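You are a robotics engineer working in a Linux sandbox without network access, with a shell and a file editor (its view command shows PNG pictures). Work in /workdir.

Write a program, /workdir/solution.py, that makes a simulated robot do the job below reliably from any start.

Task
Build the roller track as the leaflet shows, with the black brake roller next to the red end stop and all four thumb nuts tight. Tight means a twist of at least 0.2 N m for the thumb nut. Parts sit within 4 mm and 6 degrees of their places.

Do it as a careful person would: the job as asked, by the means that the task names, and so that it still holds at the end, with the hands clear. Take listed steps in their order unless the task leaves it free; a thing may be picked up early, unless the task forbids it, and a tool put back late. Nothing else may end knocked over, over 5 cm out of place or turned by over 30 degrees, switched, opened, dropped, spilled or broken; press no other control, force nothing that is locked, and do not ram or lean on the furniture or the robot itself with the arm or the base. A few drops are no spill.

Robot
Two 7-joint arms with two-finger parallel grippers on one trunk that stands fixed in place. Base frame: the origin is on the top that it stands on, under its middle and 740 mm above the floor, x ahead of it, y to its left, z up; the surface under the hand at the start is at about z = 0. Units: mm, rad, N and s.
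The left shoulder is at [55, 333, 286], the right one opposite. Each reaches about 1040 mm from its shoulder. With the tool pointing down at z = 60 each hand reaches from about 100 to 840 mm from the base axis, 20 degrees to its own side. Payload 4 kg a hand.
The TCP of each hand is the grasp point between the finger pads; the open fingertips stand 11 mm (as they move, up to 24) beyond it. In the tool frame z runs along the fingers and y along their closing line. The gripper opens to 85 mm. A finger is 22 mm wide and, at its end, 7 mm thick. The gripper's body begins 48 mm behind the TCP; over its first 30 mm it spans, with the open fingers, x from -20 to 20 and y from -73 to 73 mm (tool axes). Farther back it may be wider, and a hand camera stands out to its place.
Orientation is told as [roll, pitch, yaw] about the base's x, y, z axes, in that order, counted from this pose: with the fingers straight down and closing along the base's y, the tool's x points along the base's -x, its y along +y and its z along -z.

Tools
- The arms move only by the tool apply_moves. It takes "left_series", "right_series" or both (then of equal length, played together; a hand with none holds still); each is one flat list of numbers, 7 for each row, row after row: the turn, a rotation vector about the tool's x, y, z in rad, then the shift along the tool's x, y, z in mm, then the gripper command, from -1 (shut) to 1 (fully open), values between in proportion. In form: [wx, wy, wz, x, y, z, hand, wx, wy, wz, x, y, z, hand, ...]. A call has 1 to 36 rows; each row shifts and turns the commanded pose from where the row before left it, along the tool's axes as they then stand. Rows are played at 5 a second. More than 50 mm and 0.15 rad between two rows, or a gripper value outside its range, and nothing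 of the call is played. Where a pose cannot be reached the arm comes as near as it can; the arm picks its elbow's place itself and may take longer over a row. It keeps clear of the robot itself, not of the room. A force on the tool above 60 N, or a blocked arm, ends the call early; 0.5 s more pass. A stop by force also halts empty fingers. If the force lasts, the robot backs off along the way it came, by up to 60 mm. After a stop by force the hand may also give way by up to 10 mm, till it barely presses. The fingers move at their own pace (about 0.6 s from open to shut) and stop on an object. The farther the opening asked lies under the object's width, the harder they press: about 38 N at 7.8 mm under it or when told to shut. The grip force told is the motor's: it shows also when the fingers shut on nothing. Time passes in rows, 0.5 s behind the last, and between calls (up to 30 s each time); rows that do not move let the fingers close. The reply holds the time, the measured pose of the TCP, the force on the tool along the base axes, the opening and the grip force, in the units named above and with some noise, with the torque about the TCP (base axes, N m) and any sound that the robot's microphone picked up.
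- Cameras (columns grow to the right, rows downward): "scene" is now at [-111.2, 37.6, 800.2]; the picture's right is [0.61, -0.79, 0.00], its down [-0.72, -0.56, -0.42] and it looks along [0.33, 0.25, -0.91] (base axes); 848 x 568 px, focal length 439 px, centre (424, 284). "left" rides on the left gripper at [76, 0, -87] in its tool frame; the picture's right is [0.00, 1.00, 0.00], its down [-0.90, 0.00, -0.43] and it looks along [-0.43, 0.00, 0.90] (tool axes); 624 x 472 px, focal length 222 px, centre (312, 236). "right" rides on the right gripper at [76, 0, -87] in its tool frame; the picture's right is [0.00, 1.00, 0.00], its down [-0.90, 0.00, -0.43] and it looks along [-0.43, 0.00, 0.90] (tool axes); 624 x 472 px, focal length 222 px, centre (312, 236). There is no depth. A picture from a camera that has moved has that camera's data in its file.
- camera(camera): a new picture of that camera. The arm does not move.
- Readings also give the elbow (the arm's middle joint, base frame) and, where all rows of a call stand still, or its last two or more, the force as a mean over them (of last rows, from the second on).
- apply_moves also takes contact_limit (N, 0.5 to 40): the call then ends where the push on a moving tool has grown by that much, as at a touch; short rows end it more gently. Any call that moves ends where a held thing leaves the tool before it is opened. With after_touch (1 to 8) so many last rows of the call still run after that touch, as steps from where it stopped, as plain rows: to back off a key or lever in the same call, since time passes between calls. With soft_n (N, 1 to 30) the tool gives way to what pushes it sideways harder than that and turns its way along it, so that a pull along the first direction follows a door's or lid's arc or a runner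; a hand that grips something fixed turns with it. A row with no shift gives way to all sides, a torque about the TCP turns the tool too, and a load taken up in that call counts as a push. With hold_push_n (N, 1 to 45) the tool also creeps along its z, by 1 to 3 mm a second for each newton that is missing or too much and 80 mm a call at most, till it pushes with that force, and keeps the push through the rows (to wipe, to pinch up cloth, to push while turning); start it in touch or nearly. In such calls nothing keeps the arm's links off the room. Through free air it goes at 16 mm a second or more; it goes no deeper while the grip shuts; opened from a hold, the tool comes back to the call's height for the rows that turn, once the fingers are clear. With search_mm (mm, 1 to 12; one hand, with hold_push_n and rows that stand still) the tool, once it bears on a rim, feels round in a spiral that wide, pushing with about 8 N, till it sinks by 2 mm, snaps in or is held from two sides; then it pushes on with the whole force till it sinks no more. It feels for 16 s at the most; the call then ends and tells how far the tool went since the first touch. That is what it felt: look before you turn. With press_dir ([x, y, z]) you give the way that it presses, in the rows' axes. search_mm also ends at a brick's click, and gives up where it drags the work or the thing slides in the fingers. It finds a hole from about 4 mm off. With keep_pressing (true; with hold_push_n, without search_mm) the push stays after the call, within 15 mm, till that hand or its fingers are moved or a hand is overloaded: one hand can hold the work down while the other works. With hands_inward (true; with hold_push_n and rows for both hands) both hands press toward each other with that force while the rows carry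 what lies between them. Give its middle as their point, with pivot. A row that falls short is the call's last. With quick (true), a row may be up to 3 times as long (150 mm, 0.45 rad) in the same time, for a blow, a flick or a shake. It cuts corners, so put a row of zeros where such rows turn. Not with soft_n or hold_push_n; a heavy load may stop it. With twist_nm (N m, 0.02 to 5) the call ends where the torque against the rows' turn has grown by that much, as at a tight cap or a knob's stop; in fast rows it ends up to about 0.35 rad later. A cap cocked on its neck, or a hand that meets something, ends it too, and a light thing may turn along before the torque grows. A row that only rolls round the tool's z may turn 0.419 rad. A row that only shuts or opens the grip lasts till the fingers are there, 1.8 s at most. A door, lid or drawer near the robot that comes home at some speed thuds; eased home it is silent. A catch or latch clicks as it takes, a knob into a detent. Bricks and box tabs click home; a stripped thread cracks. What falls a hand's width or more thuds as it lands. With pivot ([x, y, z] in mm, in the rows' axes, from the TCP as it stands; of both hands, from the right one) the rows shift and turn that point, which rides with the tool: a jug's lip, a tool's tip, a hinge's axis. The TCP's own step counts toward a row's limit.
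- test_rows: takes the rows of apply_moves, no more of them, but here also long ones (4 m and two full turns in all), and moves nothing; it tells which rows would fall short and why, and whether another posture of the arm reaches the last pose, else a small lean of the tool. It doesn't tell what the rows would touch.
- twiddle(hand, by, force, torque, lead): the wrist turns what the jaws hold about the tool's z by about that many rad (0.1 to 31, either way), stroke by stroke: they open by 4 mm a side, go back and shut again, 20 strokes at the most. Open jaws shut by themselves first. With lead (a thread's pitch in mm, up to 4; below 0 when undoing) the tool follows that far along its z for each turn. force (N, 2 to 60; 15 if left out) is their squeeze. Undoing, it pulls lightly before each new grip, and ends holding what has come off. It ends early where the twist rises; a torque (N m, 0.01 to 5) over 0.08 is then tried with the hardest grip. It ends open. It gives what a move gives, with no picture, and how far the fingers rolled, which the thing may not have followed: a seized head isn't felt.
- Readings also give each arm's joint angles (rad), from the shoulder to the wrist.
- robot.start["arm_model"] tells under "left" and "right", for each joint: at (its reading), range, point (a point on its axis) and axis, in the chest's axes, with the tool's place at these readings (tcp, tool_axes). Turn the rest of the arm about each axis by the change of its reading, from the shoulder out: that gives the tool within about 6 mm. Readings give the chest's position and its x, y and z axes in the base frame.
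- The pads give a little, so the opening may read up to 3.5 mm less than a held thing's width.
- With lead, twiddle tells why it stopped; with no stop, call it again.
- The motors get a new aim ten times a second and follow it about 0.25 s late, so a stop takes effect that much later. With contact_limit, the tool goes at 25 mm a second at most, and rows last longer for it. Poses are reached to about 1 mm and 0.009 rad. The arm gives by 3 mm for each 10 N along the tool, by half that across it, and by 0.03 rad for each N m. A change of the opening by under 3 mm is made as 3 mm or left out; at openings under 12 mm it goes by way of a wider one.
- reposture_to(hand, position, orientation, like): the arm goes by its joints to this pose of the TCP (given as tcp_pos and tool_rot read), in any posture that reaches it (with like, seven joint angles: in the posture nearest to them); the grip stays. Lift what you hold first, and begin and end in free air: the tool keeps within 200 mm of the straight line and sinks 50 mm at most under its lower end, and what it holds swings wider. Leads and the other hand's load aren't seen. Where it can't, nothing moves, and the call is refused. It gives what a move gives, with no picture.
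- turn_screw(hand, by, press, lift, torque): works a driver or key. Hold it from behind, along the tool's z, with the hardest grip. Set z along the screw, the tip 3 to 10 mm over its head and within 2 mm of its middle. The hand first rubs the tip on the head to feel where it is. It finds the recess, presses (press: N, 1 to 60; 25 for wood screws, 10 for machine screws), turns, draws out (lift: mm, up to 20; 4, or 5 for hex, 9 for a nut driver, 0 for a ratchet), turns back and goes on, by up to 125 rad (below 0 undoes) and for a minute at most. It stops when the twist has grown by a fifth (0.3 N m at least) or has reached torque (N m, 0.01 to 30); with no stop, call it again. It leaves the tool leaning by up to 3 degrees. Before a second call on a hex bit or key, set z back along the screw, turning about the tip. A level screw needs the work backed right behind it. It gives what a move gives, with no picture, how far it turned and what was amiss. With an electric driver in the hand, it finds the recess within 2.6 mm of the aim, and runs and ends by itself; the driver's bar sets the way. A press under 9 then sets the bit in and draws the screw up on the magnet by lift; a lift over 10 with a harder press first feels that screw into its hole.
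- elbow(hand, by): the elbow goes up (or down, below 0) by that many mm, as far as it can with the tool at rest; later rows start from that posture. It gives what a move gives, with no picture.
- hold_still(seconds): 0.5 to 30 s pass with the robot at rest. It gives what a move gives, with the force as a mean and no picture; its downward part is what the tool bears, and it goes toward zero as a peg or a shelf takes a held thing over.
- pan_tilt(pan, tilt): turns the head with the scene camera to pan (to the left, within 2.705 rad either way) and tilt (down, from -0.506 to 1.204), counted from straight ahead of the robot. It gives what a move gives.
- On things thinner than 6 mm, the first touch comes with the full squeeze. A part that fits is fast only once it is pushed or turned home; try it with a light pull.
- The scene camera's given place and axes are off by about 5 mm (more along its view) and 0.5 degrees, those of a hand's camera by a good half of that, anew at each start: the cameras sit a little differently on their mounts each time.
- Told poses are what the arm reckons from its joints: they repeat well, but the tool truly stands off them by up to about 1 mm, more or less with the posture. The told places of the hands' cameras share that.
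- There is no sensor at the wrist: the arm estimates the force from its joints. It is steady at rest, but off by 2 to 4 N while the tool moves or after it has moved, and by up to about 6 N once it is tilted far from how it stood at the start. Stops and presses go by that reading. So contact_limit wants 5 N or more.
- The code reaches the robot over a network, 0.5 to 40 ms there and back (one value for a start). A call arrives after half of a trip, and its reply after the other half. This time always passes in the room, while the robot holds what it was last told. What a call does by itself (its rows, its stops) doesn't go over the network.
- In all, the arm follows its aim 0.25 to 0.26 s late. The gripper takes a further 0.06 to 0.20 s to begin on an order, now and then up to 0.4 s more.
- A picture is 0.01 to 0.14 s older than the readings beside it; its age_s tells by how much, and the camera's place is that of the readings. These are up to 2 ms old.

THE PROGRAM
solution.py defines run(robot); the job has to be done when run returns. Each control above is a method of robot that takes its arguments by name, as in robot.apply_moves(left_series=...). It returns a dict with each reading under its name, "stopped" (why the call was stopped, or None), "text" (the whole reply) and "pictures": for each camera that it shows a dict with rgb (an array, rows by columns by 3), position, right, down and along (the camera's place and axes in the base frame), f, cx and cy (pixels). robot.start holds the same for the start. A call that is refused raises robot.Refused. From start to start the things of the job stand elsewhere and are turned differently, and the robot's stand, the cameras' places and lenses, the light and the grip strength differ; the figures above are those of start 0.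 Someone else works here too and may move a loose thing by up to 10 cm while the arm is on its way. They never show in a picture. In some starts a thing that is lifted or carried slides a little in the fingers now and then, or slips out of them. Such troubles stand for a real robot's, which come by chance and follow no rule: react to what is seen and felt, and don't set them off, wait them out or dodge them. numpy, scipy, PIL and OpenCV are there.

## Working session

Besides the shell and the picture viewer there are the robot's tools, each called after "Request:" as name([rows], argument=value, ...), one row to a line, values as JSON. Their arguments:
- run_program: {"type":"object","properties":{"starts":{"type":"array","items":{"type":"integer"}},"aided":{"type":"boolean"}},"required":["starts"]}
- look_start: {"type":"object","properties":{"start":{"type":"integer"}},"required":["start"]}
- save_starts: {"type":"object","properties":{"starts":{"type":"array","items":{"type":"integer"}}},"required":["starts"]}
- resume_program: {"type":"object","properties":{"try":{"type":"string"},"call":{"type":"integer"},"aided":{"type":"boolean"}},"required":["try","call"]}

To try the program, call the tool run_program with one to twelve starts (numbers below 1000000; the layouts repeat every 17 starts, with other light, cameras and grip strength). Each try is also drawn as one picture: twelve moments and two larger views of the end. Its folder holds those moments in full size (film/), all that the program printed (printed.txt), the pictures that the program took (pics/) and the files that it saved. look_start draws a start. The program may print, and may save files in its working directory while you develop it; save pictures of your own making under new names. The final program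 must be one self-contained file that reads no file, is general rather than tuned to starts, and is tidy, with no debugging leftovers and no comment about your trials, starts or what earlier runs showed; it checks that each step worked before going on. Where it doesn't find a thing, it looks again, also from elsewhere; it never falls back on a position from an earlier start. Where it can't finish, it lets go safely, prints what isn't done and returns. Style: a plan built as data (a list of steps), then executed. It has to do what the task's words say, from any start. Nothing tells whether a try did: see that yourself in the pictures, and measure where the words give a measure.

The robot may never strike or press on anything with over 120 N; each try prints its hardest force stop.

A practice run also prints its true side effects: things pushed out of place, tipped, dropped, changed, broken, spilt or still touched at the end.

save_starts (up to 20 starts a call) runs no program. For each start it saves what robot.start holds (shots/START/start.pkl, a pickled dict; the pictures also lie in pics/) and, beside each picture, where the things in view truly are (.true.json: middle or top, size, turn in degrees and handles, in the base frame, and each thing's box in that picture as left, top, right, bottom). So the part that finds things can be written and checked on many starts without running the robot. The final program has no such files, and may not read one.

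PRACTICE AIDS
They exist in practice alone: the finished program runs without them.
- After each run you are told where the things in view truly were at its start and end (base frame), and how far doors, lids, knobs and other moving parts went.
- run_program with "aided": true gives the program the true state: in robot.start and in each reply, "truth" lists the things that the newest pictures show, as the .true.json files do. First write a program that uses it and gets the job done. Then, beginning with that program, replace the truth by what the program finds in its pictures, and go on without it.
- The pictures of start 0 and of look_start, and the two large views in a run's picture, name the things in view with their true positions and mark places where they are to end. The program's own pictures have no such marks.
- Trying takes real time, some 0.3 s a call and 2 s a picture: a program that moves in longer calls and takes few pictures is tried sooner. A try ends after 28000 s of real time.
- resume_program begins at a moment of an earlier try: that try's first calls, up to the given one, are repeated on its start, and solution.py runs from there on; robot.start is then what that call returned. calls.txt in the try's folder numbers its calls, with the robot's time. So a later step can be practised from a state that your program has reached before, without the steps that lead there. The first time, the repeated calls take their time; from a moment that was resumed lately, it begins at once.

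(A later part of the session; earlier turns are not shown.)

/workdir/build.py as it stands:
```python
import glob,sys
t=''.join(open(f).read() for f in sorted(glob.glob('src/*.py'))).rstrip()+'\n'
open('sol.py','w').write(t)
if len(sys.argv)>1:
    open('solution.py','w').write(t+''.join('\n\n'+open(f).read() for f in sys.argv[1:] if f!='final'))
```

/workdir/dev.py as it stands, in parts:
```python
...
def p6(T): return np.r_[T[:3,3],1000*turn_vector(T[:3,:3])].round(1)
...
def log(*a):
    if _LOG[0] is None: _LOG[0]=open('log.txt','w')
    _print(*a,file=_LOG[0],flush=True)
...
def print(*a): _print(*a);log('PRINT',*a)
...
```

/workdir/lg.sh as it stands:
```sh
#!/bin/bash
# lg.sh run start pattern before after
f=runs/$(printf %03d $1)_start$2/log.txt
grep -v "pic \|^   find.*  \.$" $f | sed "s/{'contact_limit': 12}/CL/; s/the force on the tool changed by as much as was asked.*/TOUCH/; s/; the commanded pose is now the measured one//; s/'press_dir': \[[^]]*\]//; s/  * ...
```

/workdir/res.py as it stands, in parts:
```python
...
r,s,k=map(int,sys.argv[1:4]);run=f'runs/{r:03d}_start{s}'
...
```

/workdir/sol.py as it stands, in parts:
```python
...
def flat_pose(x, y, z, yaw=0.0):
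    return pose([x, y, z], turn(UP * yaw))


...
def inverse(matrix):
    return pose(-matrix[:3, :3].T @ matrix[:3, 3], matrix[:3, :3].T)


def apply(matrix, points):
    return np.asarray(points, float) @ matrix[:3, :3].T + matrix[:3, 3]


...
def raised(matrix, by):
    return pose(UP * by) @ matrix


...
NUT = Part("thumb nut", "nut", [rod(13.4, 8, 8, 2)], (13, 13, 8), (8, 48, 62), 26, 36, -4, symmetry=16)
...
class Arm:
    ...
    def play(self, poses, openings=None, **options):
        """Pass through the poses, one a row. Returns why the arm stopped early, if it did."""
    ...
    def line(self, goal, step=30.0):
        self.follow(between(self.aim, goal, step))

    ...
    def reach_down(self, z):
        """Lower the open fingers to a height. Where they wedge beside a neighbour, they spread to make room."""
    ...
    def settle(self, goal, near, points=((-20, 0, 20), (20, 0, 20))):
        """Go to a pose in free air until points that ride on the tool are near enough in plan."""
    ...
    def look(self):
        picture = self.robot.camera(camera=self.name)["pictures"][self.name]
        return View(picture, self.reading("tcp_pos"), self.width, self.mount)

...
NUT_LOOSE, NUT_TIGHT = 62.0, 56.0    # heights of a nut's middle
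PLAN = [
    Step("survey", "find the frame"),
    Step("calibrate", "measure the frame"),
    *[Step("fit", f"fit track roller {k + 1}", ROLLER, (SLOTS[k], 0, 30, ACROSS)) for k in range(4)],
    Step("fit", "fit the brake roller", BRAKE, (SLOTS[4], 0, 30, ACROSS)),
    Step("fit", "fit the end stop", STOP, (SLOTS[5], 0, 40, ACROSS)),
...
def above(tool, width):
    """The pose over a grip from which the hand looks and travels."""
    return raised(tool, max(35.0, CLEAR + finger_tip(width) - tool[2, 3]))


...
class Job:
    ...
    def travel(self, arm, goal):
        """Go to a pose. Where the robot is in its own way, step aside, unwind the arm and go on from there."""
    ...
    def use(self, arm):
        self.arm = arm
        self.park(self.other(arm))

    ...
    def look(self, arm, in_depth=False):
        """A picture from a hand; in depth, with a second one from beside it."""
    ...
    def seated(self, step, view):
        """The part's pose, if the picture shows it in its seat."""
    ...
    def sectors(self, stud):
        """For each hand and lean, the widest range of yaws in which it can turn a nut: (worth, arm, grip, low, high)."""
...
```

```bash
cd /workdir && for d in src_013 src_016; do echo $d; sed -n '/def stroke/,/def inspect/p' $d/60_job.py; sed -n '/def play/,/def follow/p' $d/50_arm.py; done; sed -n '/== 11/,/== 12/p' runs/029_start36/log.txt | grep -v "pic " | cut -c1-200 | head -60
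```

```text
src_013
    def stroke(arm, stud, grip, yaw, start, end):
        """Turn back open from yaw to start, then shut to end. Returns the twist that the nut resisted with."""
        def roll(a, b):
            step = 0.4 if grip[2, 2] < -0.999 else 0.14
            return [flat_pose(*stud, angle) @ grip for angle in np.linspace(a, b, int(abs(b - a) / step) + 2)]

        back, forth = roll(yaw, start), roll(start, end)
        back[:1] = between(arm.aim, back[0])
        stopped = arm.play(back + forth, [NUT.opening] * len(back) + [0] * len(forth))
        held, torque = arm.holds(NUT), arm.reading("torque")[2]
        arm.grip(NUT.opening)
        if stopped or not held:
            raise Trouble(stopped or "the fingers did not get the nut")
        return torque - arm.reading("torque")[2]

    def inspect(self, _):
    def play(self, poses, openings=None, **options):
        """Pass through the poses, one a row. Returns why the arm stopped early, if it did."""
        for first in range(0, len(poses), 36):
            rows = slice(first, first + 36)
            series = self.series(poses[rows], self.aim, openings and openings[rows])
            self.readings.update(self.robot.apply_moves(**series, **options))
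            self.aim, last = self.tool, poses[rows][-1]
            if self.readings["stopped"]:
                return self.readings["stopped"]
            if "out of reach" in self.readings["text"]:
                if np.linalg.norm((self.aim - last)[:3, 3]) > 6 or angle_between(self.aim, last) > 0.05:
                    return "out of reach"
            elif "hold_push_n" not in options:
                self.aim = last
        return None

    def follow(self, poses):
src_016
    def stroke(arm, stud, grip, yaw, start, end, feeling):
        """Turn back open from yaw to start, then shut toward end. Returns the yaw reached and if the nut resisted."""
        def roll(a, b, fast):
            step = 0.4 if fast and grip[2, 2] < -0.999 else 0.14
            return [flat_pose(*stud, angle) @ grip for angle in np.linspace(a, b, int(abs(b - a) / step) + 2)]

        back = roll(yaw, start, True)
        arm.aim = arm.tool
        back[:1] = between(arm.aim, back[0])
        stopped = arm.play(back + back[-1:], [NUT.opening] * len(back) + [0])
        if stopped or not arm.holds(NUT):
            raise Trouble(stopped or "the fingers did not get the nut")
        arm.opening = 0
        stopped = arm.play(roll(start, end, not feeling)[1:], **{"twist_nm": TWIST} if feeling else {})
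        arm.grip(NUT.opening)
        if stopped and "torque grew" not in stopped:
            raise Trouble(stopped)
        return end + wrap(tool_yaw(arm.tool) - end), bool(stopped)

    def inspect(self, _):
    def play(self, poses, openings=None, **options):
        """Pass through the poses, one a row. Returns why the arm stopped early, if it did."""
        for first in range(0, len(poses), 36):
            rows = slice(first, first + 36)
            series = self.series(poses[rows], self.aim, openings and openings[rows])
            self.readings.update(self.robot.apply_moves(**series, **options))
            self.aim, last = self.tool, poses[rows][-1]
            if self.readings["stopped"]:
                return self.readings["stopped"]
            if "out of reach" in self.readings["text"]:
                if np.linalg.norm((self.aim - last)[:3, 3]) > 15 or angle_between(self.aim, last) > 0.1:
                    return "out of reach"
            elif "hold_push_n" not in options:
                self.aim = last
        return None

    def follow(self, poses):
== 11 tighten thumb nut 1 call 193 t=243.3 cpu=67
   [194 apply l 3 t=244.9]  [244.  426.2 113.4] w 36.0 0.1 F [0.7 0.3 0.7] Tz 0.11 q [-0.8  0.5 -0.5 -0.3] 
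   seated tighten thumb nut 1 [1.5 0.2 0.6 0.  0.3 0. ] err [ 0.5 -0.4  0.6]
   [196 apply l 1 t=246.1]  [243.9 424.3 102.6] w 36.0 0.1 F [0.8 0.8 1.9] Tz 0.15 q [-0.8  0.5 -0.5 -0.3] 
   [197 apply l 5 t=247.7] {'contact_limit': 12} [244.6 424.8  78.1] w 36.0 0.1 F [0.9 1.6 0.4] Tz 0.12 q [-0.8  0.6 -0.5 -0.3] 
   [198 apply l 14 t=252.3]  [233.7 428.6  79.7] w 24.8 42.0 F [-0.5  1.3  0.9] Tz -0.01 q [-1.3  0.5 -0.4 -0.6] 
   [199 apply l 22 t=257.4]  [241.  415.6  79. ] w 24.8 42.2 F [3.4 4.7 1.1] Tz 0.05 q [-0.4  0.5 -0.7 -0. ] 
   [200 apply l 1 t=258.4]  [240.2 414.7  80.3] w 36.0 0.0 F [0.4 0.4 1.3] Tz -0.04 q [-0.4  0.5 -0.7 -0. ] 
   stroke 3.0 -
   [201 apply l 24 t=264.5]  [234.  428.8  79.3] w 26.0 41.8 F [-1.4 -0.1 -0.8] Tz -0.12 q [-1.3  0.5 -0.4 -0.6] 
   [202 apply l 22 t=270.8]  [241.1 415.5  78.9] w 25.7 41.1 F [ 3.9  0.8 -3.6] Tz 0.24 q [-0.4  0.5 -0.7 -0. ] 
   [203 apply l 1 t=272.8]  [241.  415.4  80.7] w 36.4 0.0 F [1.1 0.9 0. ] Tz -0.1 q [-0.4  0.5 -0.7 -0. ] 
   stroke 3.0 -
   [204 apply l 24 t=278.9]  [234.3 427.9  79.3] w 26.9 42.4 F [ 0.4  1.6 -0.1] Tz -0.06 q [-1.3  0.5 -0.4 -0.6] 
   [205 apply l 22 t=284.5]  [240.9 415.9  78.9] w 26.9 42.0 F [1.1 5.3 0.5] Tz 0.12 q [-0.4  0.5 -0.7 -0.1] 
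   [206 apply l 1 t=285.6]  [241.1 414.7  80. ] w 36.4 0.2 F [ 2.1  1.3 -0.1] Tz 0.08 q [-0.4  0.5 -0.7 -0. ] 
   stroke 3.0 -
   [207 apply l 24 t=291.7]  [233.8 429.1  79.8] w 26.9 42.1 F [-0.1  1.8  1.7] Tz 0.03 q [-1.3  0.5 -0.4 -0.6] 
   [208 apply l 22 t=296.8]  [241.2 415.   79.3] w 26.9 42.0 F [3.9 1.8 0.8] Tz -0.01 q [-0.4  0.5 -0.7 -0.1] 
   [209 apply l 1 t=298.3]  [240.4 415.3  80.6] w 35.5 0.1 F [3.  0.5 0.3] Tz 0.01 q [-0.4  0.5 -0.7 -0.1] 
   stroke 3.0 -
   [210 apply l 24 t=304.6]  [234.5 428.1  79.8] w 26.9 42.0 F [-1.   1.2 -0.2] Tz -0.1 q [-1.3  0.5 -0.4 -0.6] 
   [211 apply l 22 t=309.7]  [240.9 416.   79.2] w 26.9 41.9 F [-0.8  5.5  1.2] Tz 0.02 q [-0.4  0.5 -0.7 -0. ] 
   [212 apply l 1 t=311.2]  [241.  415.9  79.2] w 36.4 0.0 F [1.7 0.3 1.5] Tz 0.11 q [-0.4  0.5 -0.7 -0. ] 
   stroke 3.0 -
   [213 apply l 24 t=317.3]  [234.3 428.2  80.5] w 25.7 41.4 F [1.9 2.8 0.8] Tz -0.13 q [-1.3  0.5 -0.3 -0.6] 
   [214 apply l 22 t=322.7]  [240.9 416.4  80.2] w 25.2 41.9 F [3.3 5.7 0.8] Tz 0.13 q [-0.4  0.5 -0.7 -0. ] 
   [215 apply l 1 t=324.2]  [240.8 416.4  80.1] w 36.0 0.2 F [2.5 1.3 1.3] Tz 0.09 q [-0.4  0.5 -0.7 -0. ] 
   stroke 3.0 -
   [216 apply l 24 t=330.5]  [234.8 426.8  80.7] w 26.0 41.8 F [ 1.4 -0.1  1. ] Tz 0.05 q [-1.3  0.5 -0.3 -0.6] 
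   [217 apply l 22 t=335.6]  [240.2 417.3  80.2] w 25.2 42.0 F [ 0.3 11.6  0.2] Tz -0.04 q [-0.4  0.5 -0.7 -0. ] 
   [218 apply l 1 t=337.4]  [240.3 417.3  80.2] w 36.0 0.0 F [1.  0.5 1.2] Tz 0.0 q [-0.4  0.5 -0.7 -0. ] 
   stroke 3.0 -
   [219 apply l 24 t=343.7]  [235.6 424.6  80.3] w 26.4 42.0 F [1.5 1.1 0.8] Tz -0.09 q [-1.3  0.5 -0.4 -0.6] 
   [220 apply l 22 t=348.8]  [238.8 419.   80.2] w 26.4 41.8 F [ 2.6 20.5 -3. ] Tz 0.11 q [-0.4  0.5 -0.6 -0. ] 
   [221 apply l 1 t=350.2]  [238.9 419.   80.1] w 36.0 0.0 F [1.6 0.6 1.1] Tz 0.12 q [-0.4  0.5 -0.6 -0. ] 
   stroke 3.0 -
   [222 apply l 24 t=356.5]  [237.4 420.8  81. ] w 25.7 41.7 F [3.9 1.8 1.5] Tz -0.26 q [-1.3  0.5 -0.3 -0.5] 
   [223 apply l 22 t=362.0]  [236.7 422.2  80.5] w 24.8 42.0 F [-2.1 38.2 -5.9] Tz 0.08 q [-0.4  0.5 -0.6 -0. ] 
   [224 apply l 1 t=363.5]  [236.9 422.3  80.5] w 36.0 0.0 F [1.1 0.5 0.1] Tz 0.02 q [-0.4  0.5 -0.6 -0. ] 
   stroke 3.0 -
   [225 apply l 24 t=369.8]  [241.5 411.1  81.1] w 20.7 41.5 F [ 5.3 -2.4  2.5] Tz -0.03 q [-1.3  0.5 -0.3 -0.6] 
PRINT tighten thumb nut 1: the fingers did not get the nut
   [226 apply l 1 t=371.9]  [241.8 410.5  81.1] w 34.3 0.0 F [0.8 2.2 1.3] Tz -0.09 q [-1.3  0.5 -0.3 -0.6] 
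   [227 apply l 2 t=373.0]  [239.6 414.6 115.8] w 34.3 0.1 F [-0.7  3.  -0.4] Tz -0.14 q [-1.3  0.3 -0.3 -0.6] 
   seated tighten thumb nut 1 [ 0.2 -0.3 -2.4 -0.   0.5  0. ] err [0.1 1.  0.5]
   [229 apply l 1 t=374.8]  [239.8 414.8 104.8] w 37.2 0.0 F [-0.1  1.3  1.7] Tz -0.02 q [-1.3  0.4 -0.3 -0.6] 
   [230 apply l 3 t=376.1]  [233.8 430.  102.7] w 37.2 0.0 F [ 0.4  0.8 -0.1] Tz -0.11 q [-1.3  0.4 -0.3 -0.6] 
   [231 apply l 5 t=378.1] {'contact_limit': 12} [234.1 428.6  78.7] w 37.2 0.0 F [0.6 1.2 1.8] Tz 0.03 q [-1.3  0.5 -0.3 -0.6] 
   [232 apply l 3 t=379.9]  [233.4 429.4  79. ] w 26.9 42.0 F [-1.5  0.3  0.8] Tz -0.12 q [-1.3  0.5 -0.3 -0.6] 
   [233 apply l 22 t=385.0]  [241.6 414.8  78.6] w 26.9 41.8 F [-1.8 -6.6  1.4] Tz 0.13 q [-0.4  0.5 -0.6 -0. ] 
   [234 apply l 1 t=386.9]  [241.8 414.7  78.6] w 35.5 0.0 F [2.3 1.2 0.4] Tz 0.1 q [-0.4  0.5 -0.6 -0. ] 
   stroke 3.0 -
   [235 apply l 24 t=393.0]  [232.2 432.1  79.9] w 26.4 41.9 F [-1.4  0.2  0.8] Tz -0.1 q [-1.3  0.4 -0.3 -0.5] 
   [236 apply l 22 t=398.1]  [242.8 413.   79.4] w 26.4 41.9 F [  3.  -12.5   1.8] Tz 0.15 q [-0.4  0.5 -0.6  0. ] 
   [237 apply l 1 t=400.4]  [242.9 413.   79.3] w 36.4 0.1 F [1.6 1.8 1.7] Tz 0.08 q [-0.4  0.5 -0.6  0. ] 
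   stroke 3.0 -
   [238 apply l 23 t=406.5]  [232.9 436.1  81.4] w 25.2 41.4 F [4.6 1.6 0.9] Tz -0.06 q [-1.2  0.5 -0.3 -0.6] 
   [239 apply l 20 t=411.2]  [246.1 411.   80.7] w 24.8 42.0 F [  9.3 -25.    0.6] Tz 0.23 q [-0.4  0.5 -0.6  0. ] 
   [240 apply l 1 t=412.7]  [246.1 411.   80.7] w 36.0 0.0 F [2.  0.  0.8] Tz 0.11 q [-0.4  0.5 -0.6  0. ] 
```

```bash
cd /workdir && cat > x8.py <<'EOF'
def experiment(job):
    step=PLAN[11]
    stud = apply(job.frame, [*step.seat[:2], NUT_TIGHT + 0.5])
    _, arm, grip, low, high = max(job.sectors(stud), key=lambda s: s[0])
    job.use(arm);arm.opening=NUT.opening
    yaw=high
    over = above(flat_pose(*stud, yaw) @ grip, NUT.opening)
    job.travel(arm,over);job.look(arm)
    nut=job.seated(step,job.views[0]);stud[:2]=nut[:2,3]
    tool = flat_pose(*stud, yaw) @ grip
    arm.settle(raised(tool, 24), 1.0);arm.reach_down(tool[2, 3])
    def roll(a,b,c): return [flat_pose(*c, t) @ grip for t in np.linspace(a, b, int(abs(b - a) / 0.14) + 2)]
    def rep(n): log('   >>',n,'tool-aim',p6(inverse(arm.aim)@arm.tool),'world',(arm.tool-arm.aim)[:3,3])
    for off,mode in ((3,0),(3,1),(3,2),(0,0)):
        c=stud+tool[:3,0]*[1,1,0]*off
        arm.line(flat_pose(*c,high)@grip);rep('at start off %d'%off)
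        arm.grip(0);rep('shut')
        arm.play(roll(high,low,c)[1:]);rep('turned')
        if mode==0:
            arm.grip(NUT.opening);rep('opened')
            arm.play([arm.aim]*3);rep('still')
            arm.play([raised(arm.aim,2)]);rep('up 2')
        elif mode==1:
            arm.opening=NUT.opening;arm.play([arm.aim]*5);rep('opened in 5 rows')
        else:
            arm.grip(NUT.opening);rep('opened')
        arm.play(roll(low,high,stud));rep('back')
        arm.settle(flat_pose(*stud,high)@grip,1.0);rep('settled')
EOF
python3 res.py 29 36 11 x8.py
```

```text
resume at call 193
```

Request:
resume_program(try="029_start36", call=193, aided=true)

```text
start 36: the program ran to its end; ended at 313 s after 37 calls; force stops 0; side effects: none; picture: runs/030_start36/film.png
truly, at the start (base frame, mm): track roller middle [286.0, 671.0, 22.0], turned 116.0 degrees; track roller middle [305.0, 633.0, 22.0], turned 116.0 degrees; track roller middle [342.0, 555.0, 22.0], turned 116.0 degrees; track roller middle [361.0, 516.0, 22.0], turned 116.0 degrees; brake roller middle [321.0, 599.0, 22.0], turned 116.0 degrees; end stop middle [430.0, -91.0, 26.0], turned -87.0 degrees; guide rail middle [328.0, 53.0, 16.0], turned 4.0 degrees; guide rail middle [340.0, 3.0, 16.0], turned 0.0 degrees; thumb nut middle [32.0, 107.0, 8.0], turned -178.0 degrees; thumb nut middle [98.0, -152.0, 8.0], turned -50.0 degrees; thumb nut middle [305.0, -68.0, 8.0], turned 62.0 degrees; thumb nut middle [224.0, -142.0, 8.0], turned -173.0 degrees; roller rest middle [322.0, 596.0, 6.0], turned -64.0 degrees; leaflet middle [576.0, 383.0, 133.0], turned -86.0 degrees; yellow route label middle [266.0, 956.0, 75.0], turned -90.0 degrees; roll guide middle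 [285.0, -225.0, 27.0], turned -90.0 degrees
truly, at the end (base frame, mm): track roller middle [304.0, 246.0, 30.0], turned 90.0 degrees; track roller middle [304.0, 295.0, 30.0], turned 90.0 degrees; track roller middle [305.0, 345.0, 30.0], turned 90.0 degrees; track roller middle [306.0, 395.0, 30.0], turned 90.0 degrees; brake roller middle [305.0, 195.0, 30.0], turned 90.0 degrees; end stop middle [305.0, 155.0, 40.0], turned -90.0 degrees; guide rail middle [236.0, 271.0, 56.0], turned -90.0 degrees; guide rail middle [373.0, 270.0, 56.0], turned -90.0 degrees; thumb nut middle [32.0, 107.0, 8.0], turned -178.0 degrees; thumb nut middle [98.0, -152.0, 8.0], turned -50.0 degrees; thumb nut middle [237.0, 422.0, 60.0], turned 152.0 degrees; thumb nut middle [224.0, -142.0, 8.0], turned -173.0 degrees; roller rest middle [322.0, 596.0, 6.0], turned -64.0 degrees; spare printer base middle [301.0, -620.0, 28.0], turned -90.0 degrees; bearing clip middle [215.0, -765.0, 9.0], turned -90.0 degrees; spare printer cover middle [375.0, -845.0, 32.0], turned -90.0 degrees
```

```bash
cd /workdir && grep -v "pic " runs/030_start36/log.txt | cut -c1-200; tail -40 runs/030_start36/calls.txt | cut -c1-220 | head -24
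```

```text
   [2 apply l 13 t=246.7]  [234.7 430.3 113.4] w 36.0 0.1 F [-1.7  0.7 -0.5] Tz 0.04 q [-1.3  0.3 -0.3 -0.6] 
   seated tighten thumb nut 1 [ 0.4 -0.1  0.5  0.   0.2  0. ] err [0.2 0.8 0.5]
   [4 apply l 1 t=247.4]  [234.  428.5 102.4] w 36.0 0.1 F [ 0.6  1.1 -1. ] Tz -0.1 q [-1.3  0.4 -0.3 -0.6] 
   [5 apply l 3 t=248.6]  [234.7 430.  102.7] w 36.0 0.1 F [0.1 1.5 0.3] Tz -0.04 q [-1.3  0.4 -0.3 -0.6] 
   [6 apply l 5 t=250.1] {'contact_limit': 12} [234.6 430.4  78.6] w 36.0 0.1 F [-0.1  1.1  1.9] Tz 0.02 q [-1.3  0.5 -0.3 -0.6] 
   [7 apply l 1 t=250.8]  [233.4 432.1  78.9] w 36.0 0.0 F [0.6 0.4 1.1] Tz -0.11 q [-1.3  0.5 -0.3 -0.6] 
   >> at start off 3 tool-aim [-0.1  0.2 -0.3  1.2  3.   2.6] world [0.2 0.1 0.3]
   [8 apply l 1 t=251.9]  [232.8 431.8  78.9] w 24.8 41.6 F [-3.2  0.   1.5] Tz -0.15 q [-1.3  0.5 -0.3 -0.6] 
   >> shut tool-aim [-0.1 -0.4 -0.3  6.2  3.   2.6] world [-0.4 -0.2  0.3]
   [9 apply l 22 t=256.8]  [242.6 413.   78.5] w 24.8 41.2 F [ -0.6 -13.1  -0.3] Tz 0.04 q [-0.4  0.5 -0.6 -0. ] 
   >> turned tool-aim [ 5.9  1.  -2.5  3.   8.   0.1] world [ 2.6 -6.  -0.1]
   [10 apply l 1 t=258.6]  [242.7 413.   78.5] w 36.0 0.0 F [0.8 0.1 1.8] Tz 0.03 q [-0.4  0.5 -0.6 -0. ] 
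   >> opened tool-aim [ 6.   0.9 -2.6  3.8  8.   1.9] world [ 2.7 -6.  -0.1]
   [11 apply l 3 t=259.7]  [242.6 412.9  78.5] w 36.0 0.0 F [0.9 0.1 1.8] Tz 0.02 q [-0.4  0.5 -0.6 -0. ] 
   >> still tool-aim [ 6.   1.  -2.6  3.8  8.   1.9] world [ 2.6 -6.1 -0.1]
   [12 apply l 1 t=260.4]  [240.1 418.5  81.6] w 36.0 0.1 F [ 1.1  0.  -0.1] Tz 0.01 q [-0.4  0.5 -0.6 -0. ] 
   >> up 2 tool-aim [ 0.   0.2 -1.1  3.   1.   0.1] world [ 0.1 -0.5  1. ]
   [13 apply l 23 t=265.7]  [234.1 429.3  80. ] w 36.0 0.1 F [0.2 0.7 1.3] Tz -0.18 q [-1.3  0.5 -0.3 -0.6] 
   >> back tool-aim [-0.7 -0.3 -1.2  1.5  3.  -5.6] world [-0.2 -0.2  1.4]
   [14 apply l 1 t=266.4]  [234.2 429.3  79.9] w 36.0 0.0 F [0.3 0.6 1.6] Tz -0.17 q [-1.3  0.5 -0.3 -0.6] 
   >> settled tool-aim [-0.7 -0.2 -1.1  1.7  1.  -2.8] world [-0.1 -0.2  1.3]
   [15 apply l 1 t=267.1]  [232.3 431.   80.1] w 36.0 0.1 F [ 0.8 -0.3 -0.2] Tz -0.16 q [-1.3  0.5 -0.3 -0.6] 
   >> at start off 3 tool-aim [-1.1 -1.2 -1.1  0.3  3.  -3.8] world [-0.9 -1.   1.5]
   [16 apply l 1 t=268.0]  [232.7 431.2  80.2] w 26.0 42.1 F [0.5 1.  0.3] Tz -0.18 q [-1.3  0.5 -0.3 -0.6] 
   >> shut tool-aim [-1.1 -0.8 -1.2  0.3  1.  -3.7] world [-0.5 -0.8  1.6]
   [17 apply l 22 t=272.9]  [242.1 414.   80. ] w 25.2 41.8 F [ 3.8 -7.5 -0.3] Tz 0.15 q [-0.4  0.5 -0.6 -0. ] 
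   >> turned tool-aim [ 4.3  0.9 -3.5  0.8  8.   1.9] world [ 2.1 -5.   1.4]
   [18 apply l 5 t=275.2]  [242.1 413.9  80. ] w 36.0 0.2 F [ 1.7  1.8 -0.2] Tz 0.04 q [-0.4  0.5 -0.6  0. ] 
   >> opened in 5 rows tool-aim [ 4.4  0.9 -3.5  0.1  8.   4.7] world [ 2.1 -5.1  1.4]
   [19 apply l 23 t=280.4]  [232.5 428.6  82.2] w 36.0 0.1 F [ 0.1  1.  -0.6] Tz -0.11 q [-1.3  0.4 -0.3 -0.5] 
   >> back tool-aim [-1.6 -2.  -3.2  2.6  1.  -1. ] world [-1.8 -0.9  3.6]
   [20 apply l 1 t=281.1]  [232.5 428.8  82. ] w 36.0 0.0 F [ 0.  -0.5  1.5] Tz -0.12 q [-1.3  0.4 -0.3 -0.5] 
   [21 apply l 3 t=282.2]  [234.7 429.3  78.8] w 36.0 0.1 F [ 0.   1.5 -0.1] Tz -0.04 q [-1.3  0.5 -0.3 -0.5] 
   >> settled tool-aim [-1.7 -1.6 -3.2 -0.1  1.  -0.2] world [-1.4 -0.9  3.6]
   [22 apply l 1 t=283.0]  [232.  431.6  81.7] w 36.0 0.1 F [1.  0.6 0. ] Tz -0.13 q [-1.3  0.4 -0.3 -0.5] 
   >> at start off 3 tool-aim [-1.2 -1.3 -2.9  2.1 -1.  -1.9] world [-1.2 -0.4  3.1]
   [23 apply l 1 t=283.9]  [232.4 431.8  81.8] w 26.4 41.8 F [3.7 1.5 0.8] Tz -0.18 q [-1.3  0.4 -0.3 -0.5] 
   >> shut tool-aim [-1.2 -0.8 -3.   1.3 -1.  -3.7] world [-0.8 -0.2  3.2]
   [24 apply l 22 t=288.8]  [242.  414.1  81.5] w 25.2 42.0 F [ 3.2 -7.3  0.1] Tz -0.03 q [-0.4  0.5 -0.6  0. ] 
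   >> turned tool-aim [ 3.6  0.9 -4.8  1.8 12.  -2.7] world [ 2.  -4.9  2.9]
   [25 apply l 1 t=290.1]  [242.  414.   81.5] w 36.0 0.0 F [0.2 1.3 0.1] Tz -0.02 q [-0.4  0.5 -0.6  0. ] 
   >> opened tool-aim [ 3.7  0.9 -4.8  1.8 12.  -2.7] world [ 2.  -5.   2.9]
   [26 apply l 23 t=295.4]  [231.9 428.6  83.9] w 36.0 0.1 F [1.7 0.9 0.8] Tz -0.24 q [-1.3  0.4 -0.3 -0.5] 
   >> back tool-aim [-2.  -2.6 -4.9  1.1 -1.  -1.9] world [-2.4 -0.9  5.3]
   [27 apply l 1 t=296.1]  [232.1 428.8  83.9] w 36.0 0.1 F [1.5 0.9 0.6] Tz -0.23 q [-1.3  0.4 -0.3 -0.5] 
   [28 apply l 3 t=297.3]  [234.8 429.3  78.8] w 36.0 0.0 F [1.4 1.1 0.2] Tz -0.07 q [-1.2  0.5 -0.3 -0.5] 
   >> settled tool-aim [-2.4 -1.9 -5.   1.1  2.  -2. ] world [-1.7 -0.9  5.5]
   [29 apply l 1 t=298.0]  [231.7 428.3  84.1] w 36.0 0.0 F [ 2.3 -0.2 -0.8] Tz -0.25 q [-1.3  0.4 -0.3 -0.5] 
   >> at start off 0 tool-aim [-2.3 -2.9 -5.  -1.7  1.  -3.7] world [-2.6 -1.2  5.5]
   [30 apply l 1 t=298.9]  [233.3 429.2  84.5] w 26.0 42.4 F [ 3.4  0.3 -0.7] Tz -0.01 q [-1.3  0.4 -0.3 -0.5] 
   >> shut tool-aim [-2.3 -1.  -5.4 -2.7  1.  -3.7] world [-1.  -0.3  5.9]
   [31 apply l 22 t=303.8]  [241.1 415.1  83.9] w 26.0 41.7 F [4.1 0.8 1.1] Tz 0.09 q [-0.4  0.5 -0.6  0. ] 
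   >> turned tool-aim [-1.1  0.7 -5.3  3.8  5.   1.9] world [-0.  -1.4  5.3]
   [32 apply l 1 t=304.7]  [238.6 415.4  85. ] w 35.5 0.1 F [ 2.1  0.6 -0.4] Tz 0.22 q [-0.4  0.5 -0.6  0. ] 
   >> opened tool-aim [-3.   2.7 -5.7 -4.9 -4.   4.6] world [-2.5 -1.1  6.4]
   [33 apply l 3 t=305.8]  [238.6 415.4  84.9] w 35.5 0.1 F [ 2.1  0.6 -0.2] Tz 0.21 q [-0.4  0.5 -0.6  0. ] 
   >> still tool-aim [-2.9  2.7 -5.6 -4.9 -4.   4.6] world [-2.5 -1.1  6.3]
   [34 apply l 1 t=306.5]  [238.9 415.4  87. ] w 35.5 0.1 F [ 0.5  0.7 -0.3] Tz 0.04 q [-0.4  0.5 -0.6  0. ] 
   >> up 2 tool-aim [-2.8  2.5 -5.8 -3.9 -2.   4.6] world [-2.2 -1.1  6.4]
   [35 apply l 23 t=311.6]  [232.1 428.4  85.9] w 35.5 0.0 F [ 0.6  1.2 -0.1] Tz -0.17 q [-1.3  0.4 -0.3 -0.5] 
   >> back tool-aim [-3.1 -2.5 -6.6  2.1  1.  -6.5] world [-2.2 -1.1  7.3]
   [36 apply l 1 t=312.3]  [231.8 428.3  85.9] w 35.5 0.0 F [-0.2  1.  -0.9] Tz -0.09 q [-1.3  0.4 -0.3 -0.5] 
   [37 apply l 3 t=313.4]  [234.5 429.4  78.4] w 35.5 0.0 F [ 0.2  0.7 -0.5] Tz 0.03 q [-1.3  0.5 -0.3 -0.5] 
   >> settled tool-aim [-3.1 -2.6 -6.4  2.1  4.   2.6] world [-2.3 -1.3  7.1]
END 37 313.4
191 242.2 s apply_moves
192 243.3 s apply_moves
193 243.4 s camera
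194 243.5 s camera
195 246.7 s apply_moves
196 246.7 s camera
197 247.4 s apply_moves
198 248.6 s apply_moves
199 250.1 s apply_moves
200 250.8 s apply_moves
201 251.9 s apply_moves
202 256.8 s apply_moves
203 258.6 s apply_moves
204 259.7 s apply_moves
205 260.4 s apply_moves
206 265.7 s apply_moves
207 266.4 s apply_moves
208 267.1 s apply_moves
209 268.0 s apply_moves
210 272.9 s apply_moves
211 275.2 s apply_moves
212 280.4 s apply_moves
213 281.1 s apply_moves
214 282.2 s apply_moves
```

```bash
cd /workdir && cat > t1.py <<'EOF'
import re,pickle,glob,numpy as np
np.set_printoptions(precision=1,suppress=True,linewidth=200)
for run in sorted(glob.glob('runs/029_*')):
    try: lines=open(run+'/log.txt').read().split('\n')
    except: continue
    last={};out=[]
    for l in lines:
        m=re.match(r'\s+\[\d+ apply (l|r) \d+ t=[\d.]+\].*?\[\s*([-\d.]+)\s+([-\d.]+)\s+([-\d.]+)\s*\] w',l)
        if m: last[m[1]]=np.array(list(map(float,m.groups()[1:])))
        m=re.match(r'== (\d+)',l)
        if m and len(last)==2:
            S=pickle.load(open(f'{run}/s{int(m[1]):02d}.pkl','rb'))
            out.append('/'.join('%.0f'%np.linalg.norm(last[h]-a['aim'][:3,3]) for h,a in zip('lr',S['arms'])))
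    print(run,' '.join(out))
EOF
python3 t1.py
```

```text
runs/029_start17 0/1 1/1 2/1 2/1 2/1 3/1 2/1 1/1
runs/029_start18 0/1 1/1 1/1 2/1 2/1 2/2 2/3 2/2
runs/029_start21 1/0 1/0 1/0 2/0 1/0 1/0 1/0 0/0 1/0 0/0 1/0 1/0 1/0 0/0 2/1 2/1 2/1
runs/029_start22 1/1 0/1 1/1 0/1 1/1 2/1 3/1 3/1 1/1 1/1 1/1 1/1 1/1 1/1 1/1 1/1 1/1
runs/029_start24 1/2 1/2 1/2 1/2 1/2 2/2 3/2 3/1 3/1 3/1 3/1 3/1 1/1 1/1 0/1 1/1 1/1
runs/029_start26 1/2 1/1 0/1 1/1 2/1 3/1 2/1 0/1 0/1 0/1 2/0 2/1 2/1 2/1 2/1 2/0 2/1
runs/029_start36 1/1 1/1 1/1 1/1 1/1 1/1 1/1 1/1 1/1 0/1 1/1 2/1 1/1 2/1 0/1 2/5 2/1
runs/029_start37 0/1 0/1 1/1 0/1 2/1 2/1 1/4 1/0 1/0 1/0 1/0 1/1 1/1 4/2 1/2 1/2 0/2
runs/029_start47 2/1 1/1 1/1 1/1 2/1 1/1 2/1 2/4 2/0 2/1 2/0 2/2 1/2 2/2 0/2 1/2 0/2
runs/029_start48 1/1 1/1 0/2 0/2 0/2 0/2 0/2 0/1 0/0 0/1 0/1 0/1 0/0 0/1 0/1 0/0 0/1
```

```bash
cd /workdir && for s in 17 18; do ls runs/029_start$s | grep -v pkl | tr '\n' ' '; echo; tail -8 runs/029_start$s/log.txt | cut -c1-220; tail -3 runs/029_start$s/calls.txt; cat runs/029_start$s/printed.txt | tail -5; done; ls -la --time-style=full-iso runs/029_start*/log.txt
```

```text
log.txt pics printed.txt solution.py 
== 9 fit guide rail 2 call 174 t=213.0 cpu=22
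   find guide rail 0.83 [444.3 307.3  17.   95.   -0. ] err [-0.7  0.3  1. ] -0.0 .
   choose  left -0.50 [444.3 307.3  17.  -85.    0. ] lean -0.4 off -62 relay False
   [176 apply l 26 t=220.6]  [438.9 370.6 109.5] w 24.5 0.0 F [ 1.2  0.4 -0.5] Tz -0.02 q [-0.7  0.6 -0.4 -1.1] 
   [177 pic left]
   [178 apply l 4 t=221.9]  [329.1 360.2 123.8] w 24.5 0.1 F [ 1.5 -0.4 -0.4] Tz -0.04 q [-0.9  0.4 -0.5 -0.9] 
   [179 pic left]
   [180 apply l 4 t=223.2]  [439.7 369.5 108.8] w 24.5 0.0 F [ 1.7  0.7 -0.8] Tz 0.14 q [-0.7  0.6 -0.4 -1.1] 
fit guide rail 1: the fingers did not get the guide rail
fit guide rail 1: the guide rail is not in its seat
log.txt pics printed.txt solution.py 
   [169 apply r 2 t=217.1]  [234.3 -88.3 109.9] w 24.4 0.1 F [ 0.4 -0.6  0.2] Tz -0.01 q [ 0.2  0.5 -0.9 -0. ] 
   [170 pic right]
   [171 apply r 4 t=219.2]  [343.4 -88.2 124.3] w 24.4 0.1 F [ 1.  -2.1  0. ] Tz -0.04 q [ 0.1  0.6 -0.9  0.3] 
   [172 pic right]
   [173 apply r 4 t=220.5]  [233.9 -88.6 109.6] w 24.4 0.1 F [-0.2 -1.4 -0.5] Tz 0.02 q [ 0.2  0.5 -0.9 -0. ] 
   find guide rail 0.77 [ 236.4 -130.6   60.2   90.1   -1.2] err [ 0.4 -0.6  0.2] 0.1 .
   choose  right -7.04 [ 236.4 -130.6   60.2  -89.9    1.2] lean -0.0 off -55 relay False
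   seat_in [0. 0. 0. 0. 0. 0.]
fit guide rail 2: the guide rail is not in its seat
-rw-r--r-- 1 agent agent 22823 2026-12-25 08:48:15.162505294 +0000 runs/029_start17/log.txt
-rw-r--r-- 1 agent agent 22699 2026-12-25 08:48:29.309546206 +0000 runs/029_start18/log.txt
-rw-r--r-- 1 agent agent 55696 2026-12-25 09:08:36.545590330 +0000 runs/029_start21/log.txt
-rw-r--r-- 1 agent agent 63648 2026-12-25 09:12:39.549599211 +0000 runs/029_start22/log.txt
-rw-r--r-- 1 agent agent 67460 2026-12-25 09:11:08.757595893 +0000 runs/029_start24/log.txt
-rw-r--r-- 1 agent agent 68280 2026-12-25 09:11:47.921597324 +0000 runs/029_start26/log.txt
-rw-r--r-- 1 agent agent 72888 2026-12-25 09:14:02.593602247 +0000 runs/029_start36/log.txt
-rw-r--r-- 1 agent agent 55284 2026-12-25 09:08:34.449590253 +0000 runs/029_start37/log.txt
-rw-r--r-- 1 agent agent 55595 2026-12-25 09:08:41.569590513 +0000 runs/029_start47/log.txt
-rw-r--r-- 1 agent agent 66905 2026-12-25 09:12:15.013598315 +0000 runs/029_start48/log.txttail: cannot open 'runs/029_start17/calls.txt' for reading: No such file or directory
tail: cannot open 'runs/029_start18/calls.txt' for reading: No such file or directory
```

```bash
cd /workdir && free -g | head -2; nproc; ./lg.sh 29 17 "did not get the guide" 14 3; echo ...; ./lg.sh 29 17 "not in its seat" 16 10; echo ------ 18; ./lg.sh 29 18 "not in its seat" 16 4
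```

```text
               total        used        free      shared  buff/cache   available
Mem:               3           0           3           0           0           3
2
 [124 l 1 t=164.4] [308.4 254.6 68.1] w 28.0 0.1 F [-0.6 0.3 -0.5] Tz 0.01 q [-0.2 0.6 -0.6 -0.7] 
 [125 l 3 t=165.5] [308.7 254.1 108.5] w 28.0 0.1 F [ 1. 0.6 -0.4] Tz -0.01 q [-0.3 0.5 -0.7 -0.6] 
 seat_in [ 0. 0.9 0. 0. 0. -0.4]
 seated fit the end stop [-0.8 -0. -0.2 0.1 0.3 -2.1] err [-0.7 -0.5 -0.2] -0.0
== 8 fit guide rail 1 call 126 t=165.5 cpu=12
 find guide rail 0.73 [202.3 130.2 15. 165.7 0. ] err [-0.7 -2.8 -1. ] 0.7 .
 choose left -1.74 [202.3 130.2 15. 165.7 0. ] lean -0.0 off -55 relay False
 [128 l 5 t=167.4] [254.9 117.6 108.5] w 24.0 0.1 F [ 1.2 0.4 -0.9] Tz -0.03 q [ 0.3 0.4 -0.7 -1. ] 
 find guide rail 0.95 [202.6 132.4 16.4 165.5 0. ] err [-0.4 -0.6 0.4] 0.5 .
 choose left -2.44 [202.6 132.4 16.4 165.5 0. ] lean -0.0 off -55 relay False
 [131 l 2 t=168.8] [254.9 120.2 66.9] w 24.0 0.2 F [ 0.6 -0.4 1. ] Tz 0.13 q [ 0.4 0.5 -0.5 -1.2] 
 [132 l 3 t=170.0] [256.4 118.4 69.1] w 24.0 0.1 F [ 0.5 -0.1 0.8] Tz -0.02 q [ 0.4 0.5 -0.5 -1.2] 
 [133 l 7 t=171.9] CL [256.3 118.3 36.9] w 24.0 0.1 F [ 1.9 -0.6 0.3] Tz 0.15 q [ 0.5 0.6 -0.4 -1.3] 
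 [134 l 1 t=173.0] [256.3 118.3 37. ] w 0.0 24.9 F [ 1.8 -0.6 0.2] Tz 0.15 q [ 0.5 0.6 -0.4 -1.3] 
PRINT fit guide rail 1: the fingers did not get the guide rail
 [135 l 1 t=174.1] [256.3 118.3 36.9] w 34.0 0.0 F [ 1.8 -0.6 0.2] Tz 0.15 q [ 0.5 0.6 -0.4 -1.3] 
 [136 l 4 t=175.4] [256.6 118.4 107.9] w 34.0 0.0 F [ 0.9 0.1 -1. ] Tz -0.08 q [ 0.3 0.4 -0.7 -1.1] 
 find guide rail 0.83 [179. 179.9 16. 158.9 -0. ] err [-1. -7.1 -0. ] -0.1; 0.39 [439.8 322.2 16. 94.7 0. ] err [-5.2 15.2 -0. ] -0.3 .
...
 [150 l 19 t=193.9] [348.9 312.5 123. ] w 12.0 31.5 F [ 0.8 0.5 -1.5] Tz 0.11 q [-0.5 0.5 -1. 0.5] 
 measure_load [-52.6 0.6 34. -0.5 199.8 -3.6] change [-0.1 -0.4 -1.1] err [-0.2 -0.2 0. ] 0.6
 seat_in [ 0.2 0.1 0.5 0. 0. -0.4]
 [152 l 1 t=194.7] [373.3 311.7 106.2] w 12.0 32.1 F [-0.7 -0.2 -0.7] Tz -0.03 q [-0.5 0.6 -1. 0.5] 
 [153 l 3 t=195.8] [373.9 311.6 108.4] w 12.0 32.0 F [ 0.2 -0.5 -0.9] Tz 0.06 q [-0.5 0.6 -1. 0.5] 
 [154 l 3 t=196.9] [373. 311.2 107.9] w 12.0 31.8 F [0. 0. 0.3] Tz 0.22 q [-0.5 0.6 -1. 0.5] 
 [155 l 5 t=198.4] CL [373. 311.5 88.4] w 12.0 31.9 F [ 1.6 -0.5 -0.9] Tz 0.21 q [-0.4 0.6 -0.9 0.4] 
 [156 l 1 t=199.2] CL [374.2 311.3 87.2] w 12.0 32.1 F [-0.5 0.8 0.5] Tz 0.2 q [-0.4 0.6 -0.9 0.4] 
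 [157 l 2 t=200.2] CL [374.1 311.4 86.9] w 12.0 31.4 F [ 0. 0.6 -0.2] Tz 0.1 q [-0.4 0.6 -0.9 0.4] stopped in row 2 (left hand): TOUCH
 [158 l 4 t=201.5] {'hold_push_n': 8, } [374.2 311.6 82.2] w 12.0 32.4 F [-1.4 0.9 3.2] Tz 0.16 q [-0.4 0.7 -0.9 0.4] 
 [159 l 1 t=202.6] [374.6 310.8 81. ] w 24.5 0.1 F [ 1.8 -0.1 0.9] Tz 0.05 q [-0.4 0.7 -0.9 0.4] 
 [160 l 2 t=203.5] [374.3 312.6 116.7] w 24.5 0.0 F [-0.7 -0.1 -0.9] Tz -0.04 q [-0.5 0.6 -1. 0.5] 
 [162 l 4 t=204.9] [484.9 312.2 132.1] w 24.5 0.1 F [-0.2 0.4 -0.3] Tz 0.09 q [-0.4 0.7 -1. 0.7] 
 [164 l 4 t=206.4] [373.9 312.5 117. ] w 24.5 0.1 F [1.3 0.7 0.7] Tz 0.05 q [-0.5 0.6 -1. 0.5] 
 seat_in [ 0.2 -0.1 0.3 0. 0. -0.9]
 seated fit guide rail 1 NONE err [-1.1 -0.3 -4. ] 0.1
PRINT fit guide rail 1: the guide rail is not in its seat
 [165 l 1 t=207.4] [374. 312.4 116.9] w 34.5 0.1 F [1.3 0.7 0.6] Tz 0.03 q [-0.5 0.6 -1. 0.5] 
 [166 l 2 t=208.3] [374.3 312.1 151.7] w 34.5 0.1 F [ 0.6 -0.1 -1. ] Tz -0.03 q [-0.5 0.5 -1.1 0.6] 
 find guide rail 0.85 [445.2 307. 15.1 95. 0. ] err [ 0.2 0. -0.9] -0.0; 0.76 [373.6 371.1 62.7 90.1 0.3] err [-0.4 1.1 2.7] 0.1 .
 choose left -7.07 [373.6 371.1 62.7 90.1 0.3] lean -0.0 off -55 relay False
 [169 l 3 t=210.3] [373.5 315.9 117.3] w 24.5 0.1 F [ 0.5 0.2 -0.5] Tz 0.02 q [-0.8 0.6 -1.1 0.7] 
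 [171 l 4 t=211.6] [484. 316.9 132.4] w 24.5 0.2 F [0.5 0. 0.6] Tz 0.12 q [-0.6 0.7 -1.1 0.9] 
 [173 l 4 t=213.0] [372.9 316.2 117.4] w 24.5 0.1 F [-0.7 -0.4 0.2] Tz -0.02 q [-0.8 0.6 -1.1 0.7] 
 find guide rail 0.88 [373.6 370.5 61.1 90.1 1.3] err [-0.4 0.5 1.1] 0.1; 0.83 [444.3 307.3 17. 95. -0. ] err [-0.7 0.3 1. ] -0.0 .
 choose left -7.46 [373.6 370.5 61.1 90.1 1.3] lean -0.0 off -55 relay False
 seat_in [ 0.1 -0.1 0.4 0. 0. 0.2]
------ 18
 measure_load [-57.2 -0.1 19.4 -0. 1.4 -1.1] change [0.2 0.1 1.4] err [-0.8 -0.8 0.1] 0.1
 [151 r 20 t=201.1] [260.6 -72.9 122.6] w 11.9 27.9 F [-0.2 -0.2 -0.4] Tz -0.09 q [ 0.2 0.5 -0.9 0. ] 
 measure_load [-56.6 0.1 20.2 -0.1 -6.6 -2. ] change [-0.6 -0.8 -8. ] err [ 0.5 -0.5 -0.5] -0.1
 seat_in [ 0.3 0.1 -0.2 0. 0. 1.2]
 [153 r 1 t=201.9] [236.9 -74.4 107.4] w 11.9 27.7 F [ 0.7 -0.6 0. ] Tz -0.07 q [ 0.3 0.5 -0.9 -0.1] 
 [154 r 3 t=203.0] [236.6 -72.4 105. ] w 11.9 27.8 F [-1. 0. -0.5] Tz -0.09 q [ 0.3 0.5 -0.9 -0.1] 
 [155 r 3 t=204.1] [237.7 -73.4 104.8] w 11.9 27.3 F [-0.4 0.5 -0.3] Tz -0.03 q [ 0.3 0.5 -0.9 -0.1] 
 [156 r 5 t=205.6] CL [237.4 -73.3 84.2] w 11.9 27.4 F [-1. -0.7 -0.2] Tz 0.0 q [ 0.3 0.6 -0.8 -0.1] 
 [157 r 1 t=206.3] CL [236.6 -73. 85. ] w 11.9 27.9 F [-0.3 -1. -0.4] Tz 0.07 q [ 0.3 0.6 -0.8 -0.1] 
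 [158 r 3 t=207.7] CL [236.3 -73.4 78.7] w 11.9 28.0 F [ 0. -1.2 0. ] Tz 0.01 q [ 0.4 0.6 -0.8 -0.2] stopped in row 3 (right hand): TOUCH
 [159 r 1 t=209.3] [236.3 -73.6 78.6] w 24.4 0.1 F [-0.6 -0.8 -0.1] Tz -0.09 q [ 0.4 0.6 -0.8 -0.2] 
 [160 r 2 t=210.2] [235.6 -74.3 113.8] w 24.4 0.1 F [-0.7 -0.6 -1.7] Tz -0.13 q [ 0.3 0.5 -0.9 -0.1] 
 [162 r 4 t=211.6] [346.1 -74. 127.9] w 24.4 0.1 F [0.1 0.2 0.3] Tz -0.1 q [ 0.1 0.6 -0.9 0.2] 
 [164 r 4 t=212.9] [236.2 -73.9 113.5] w 24.4 0.0 F [-0.1 -0.7 0.8] Tz -0.09 q [ 0.3 0.5 -0.9 -0.1] 
 seat_in [0. 0. 0. 0. 0. 0.]
 seated fit guide rail 2 NONE err [ 1.2 0.5 -4. ] 0.1
PRINT fit guide rail 2: the guide rail is not in its seat
 [165 r 1 t=214.2] [236.3 -73.8 113.5] w 34.5 0.0 F [ 0.1 -0.5 0.6] Tz -0.12 q [ 0.3 0.5 -0.9 -0. ] 
 [166 r 2 t=215.1] [235.5 -74. 148.9] w 34.5 0.0 F [ 0.9 -1.3 0.3] Tz -0.15 q [ 0.2 0.4 -1. 0.1] 
 find guide rail 0.73 [ 235.1 -143.1 16.4 90.1 -0. ] err [ -0.9 -13.1 -43.6] 0.1; 0.34 [ 401.6 -122.9 16.1 90.2 0. ] err [ 27.6 6.1 -39.9] 0.2 .
 choose right -5.33 [ 235.1 -143.1 16.4 -89.9 0. ] lean -0.0 off -55 relay False
```

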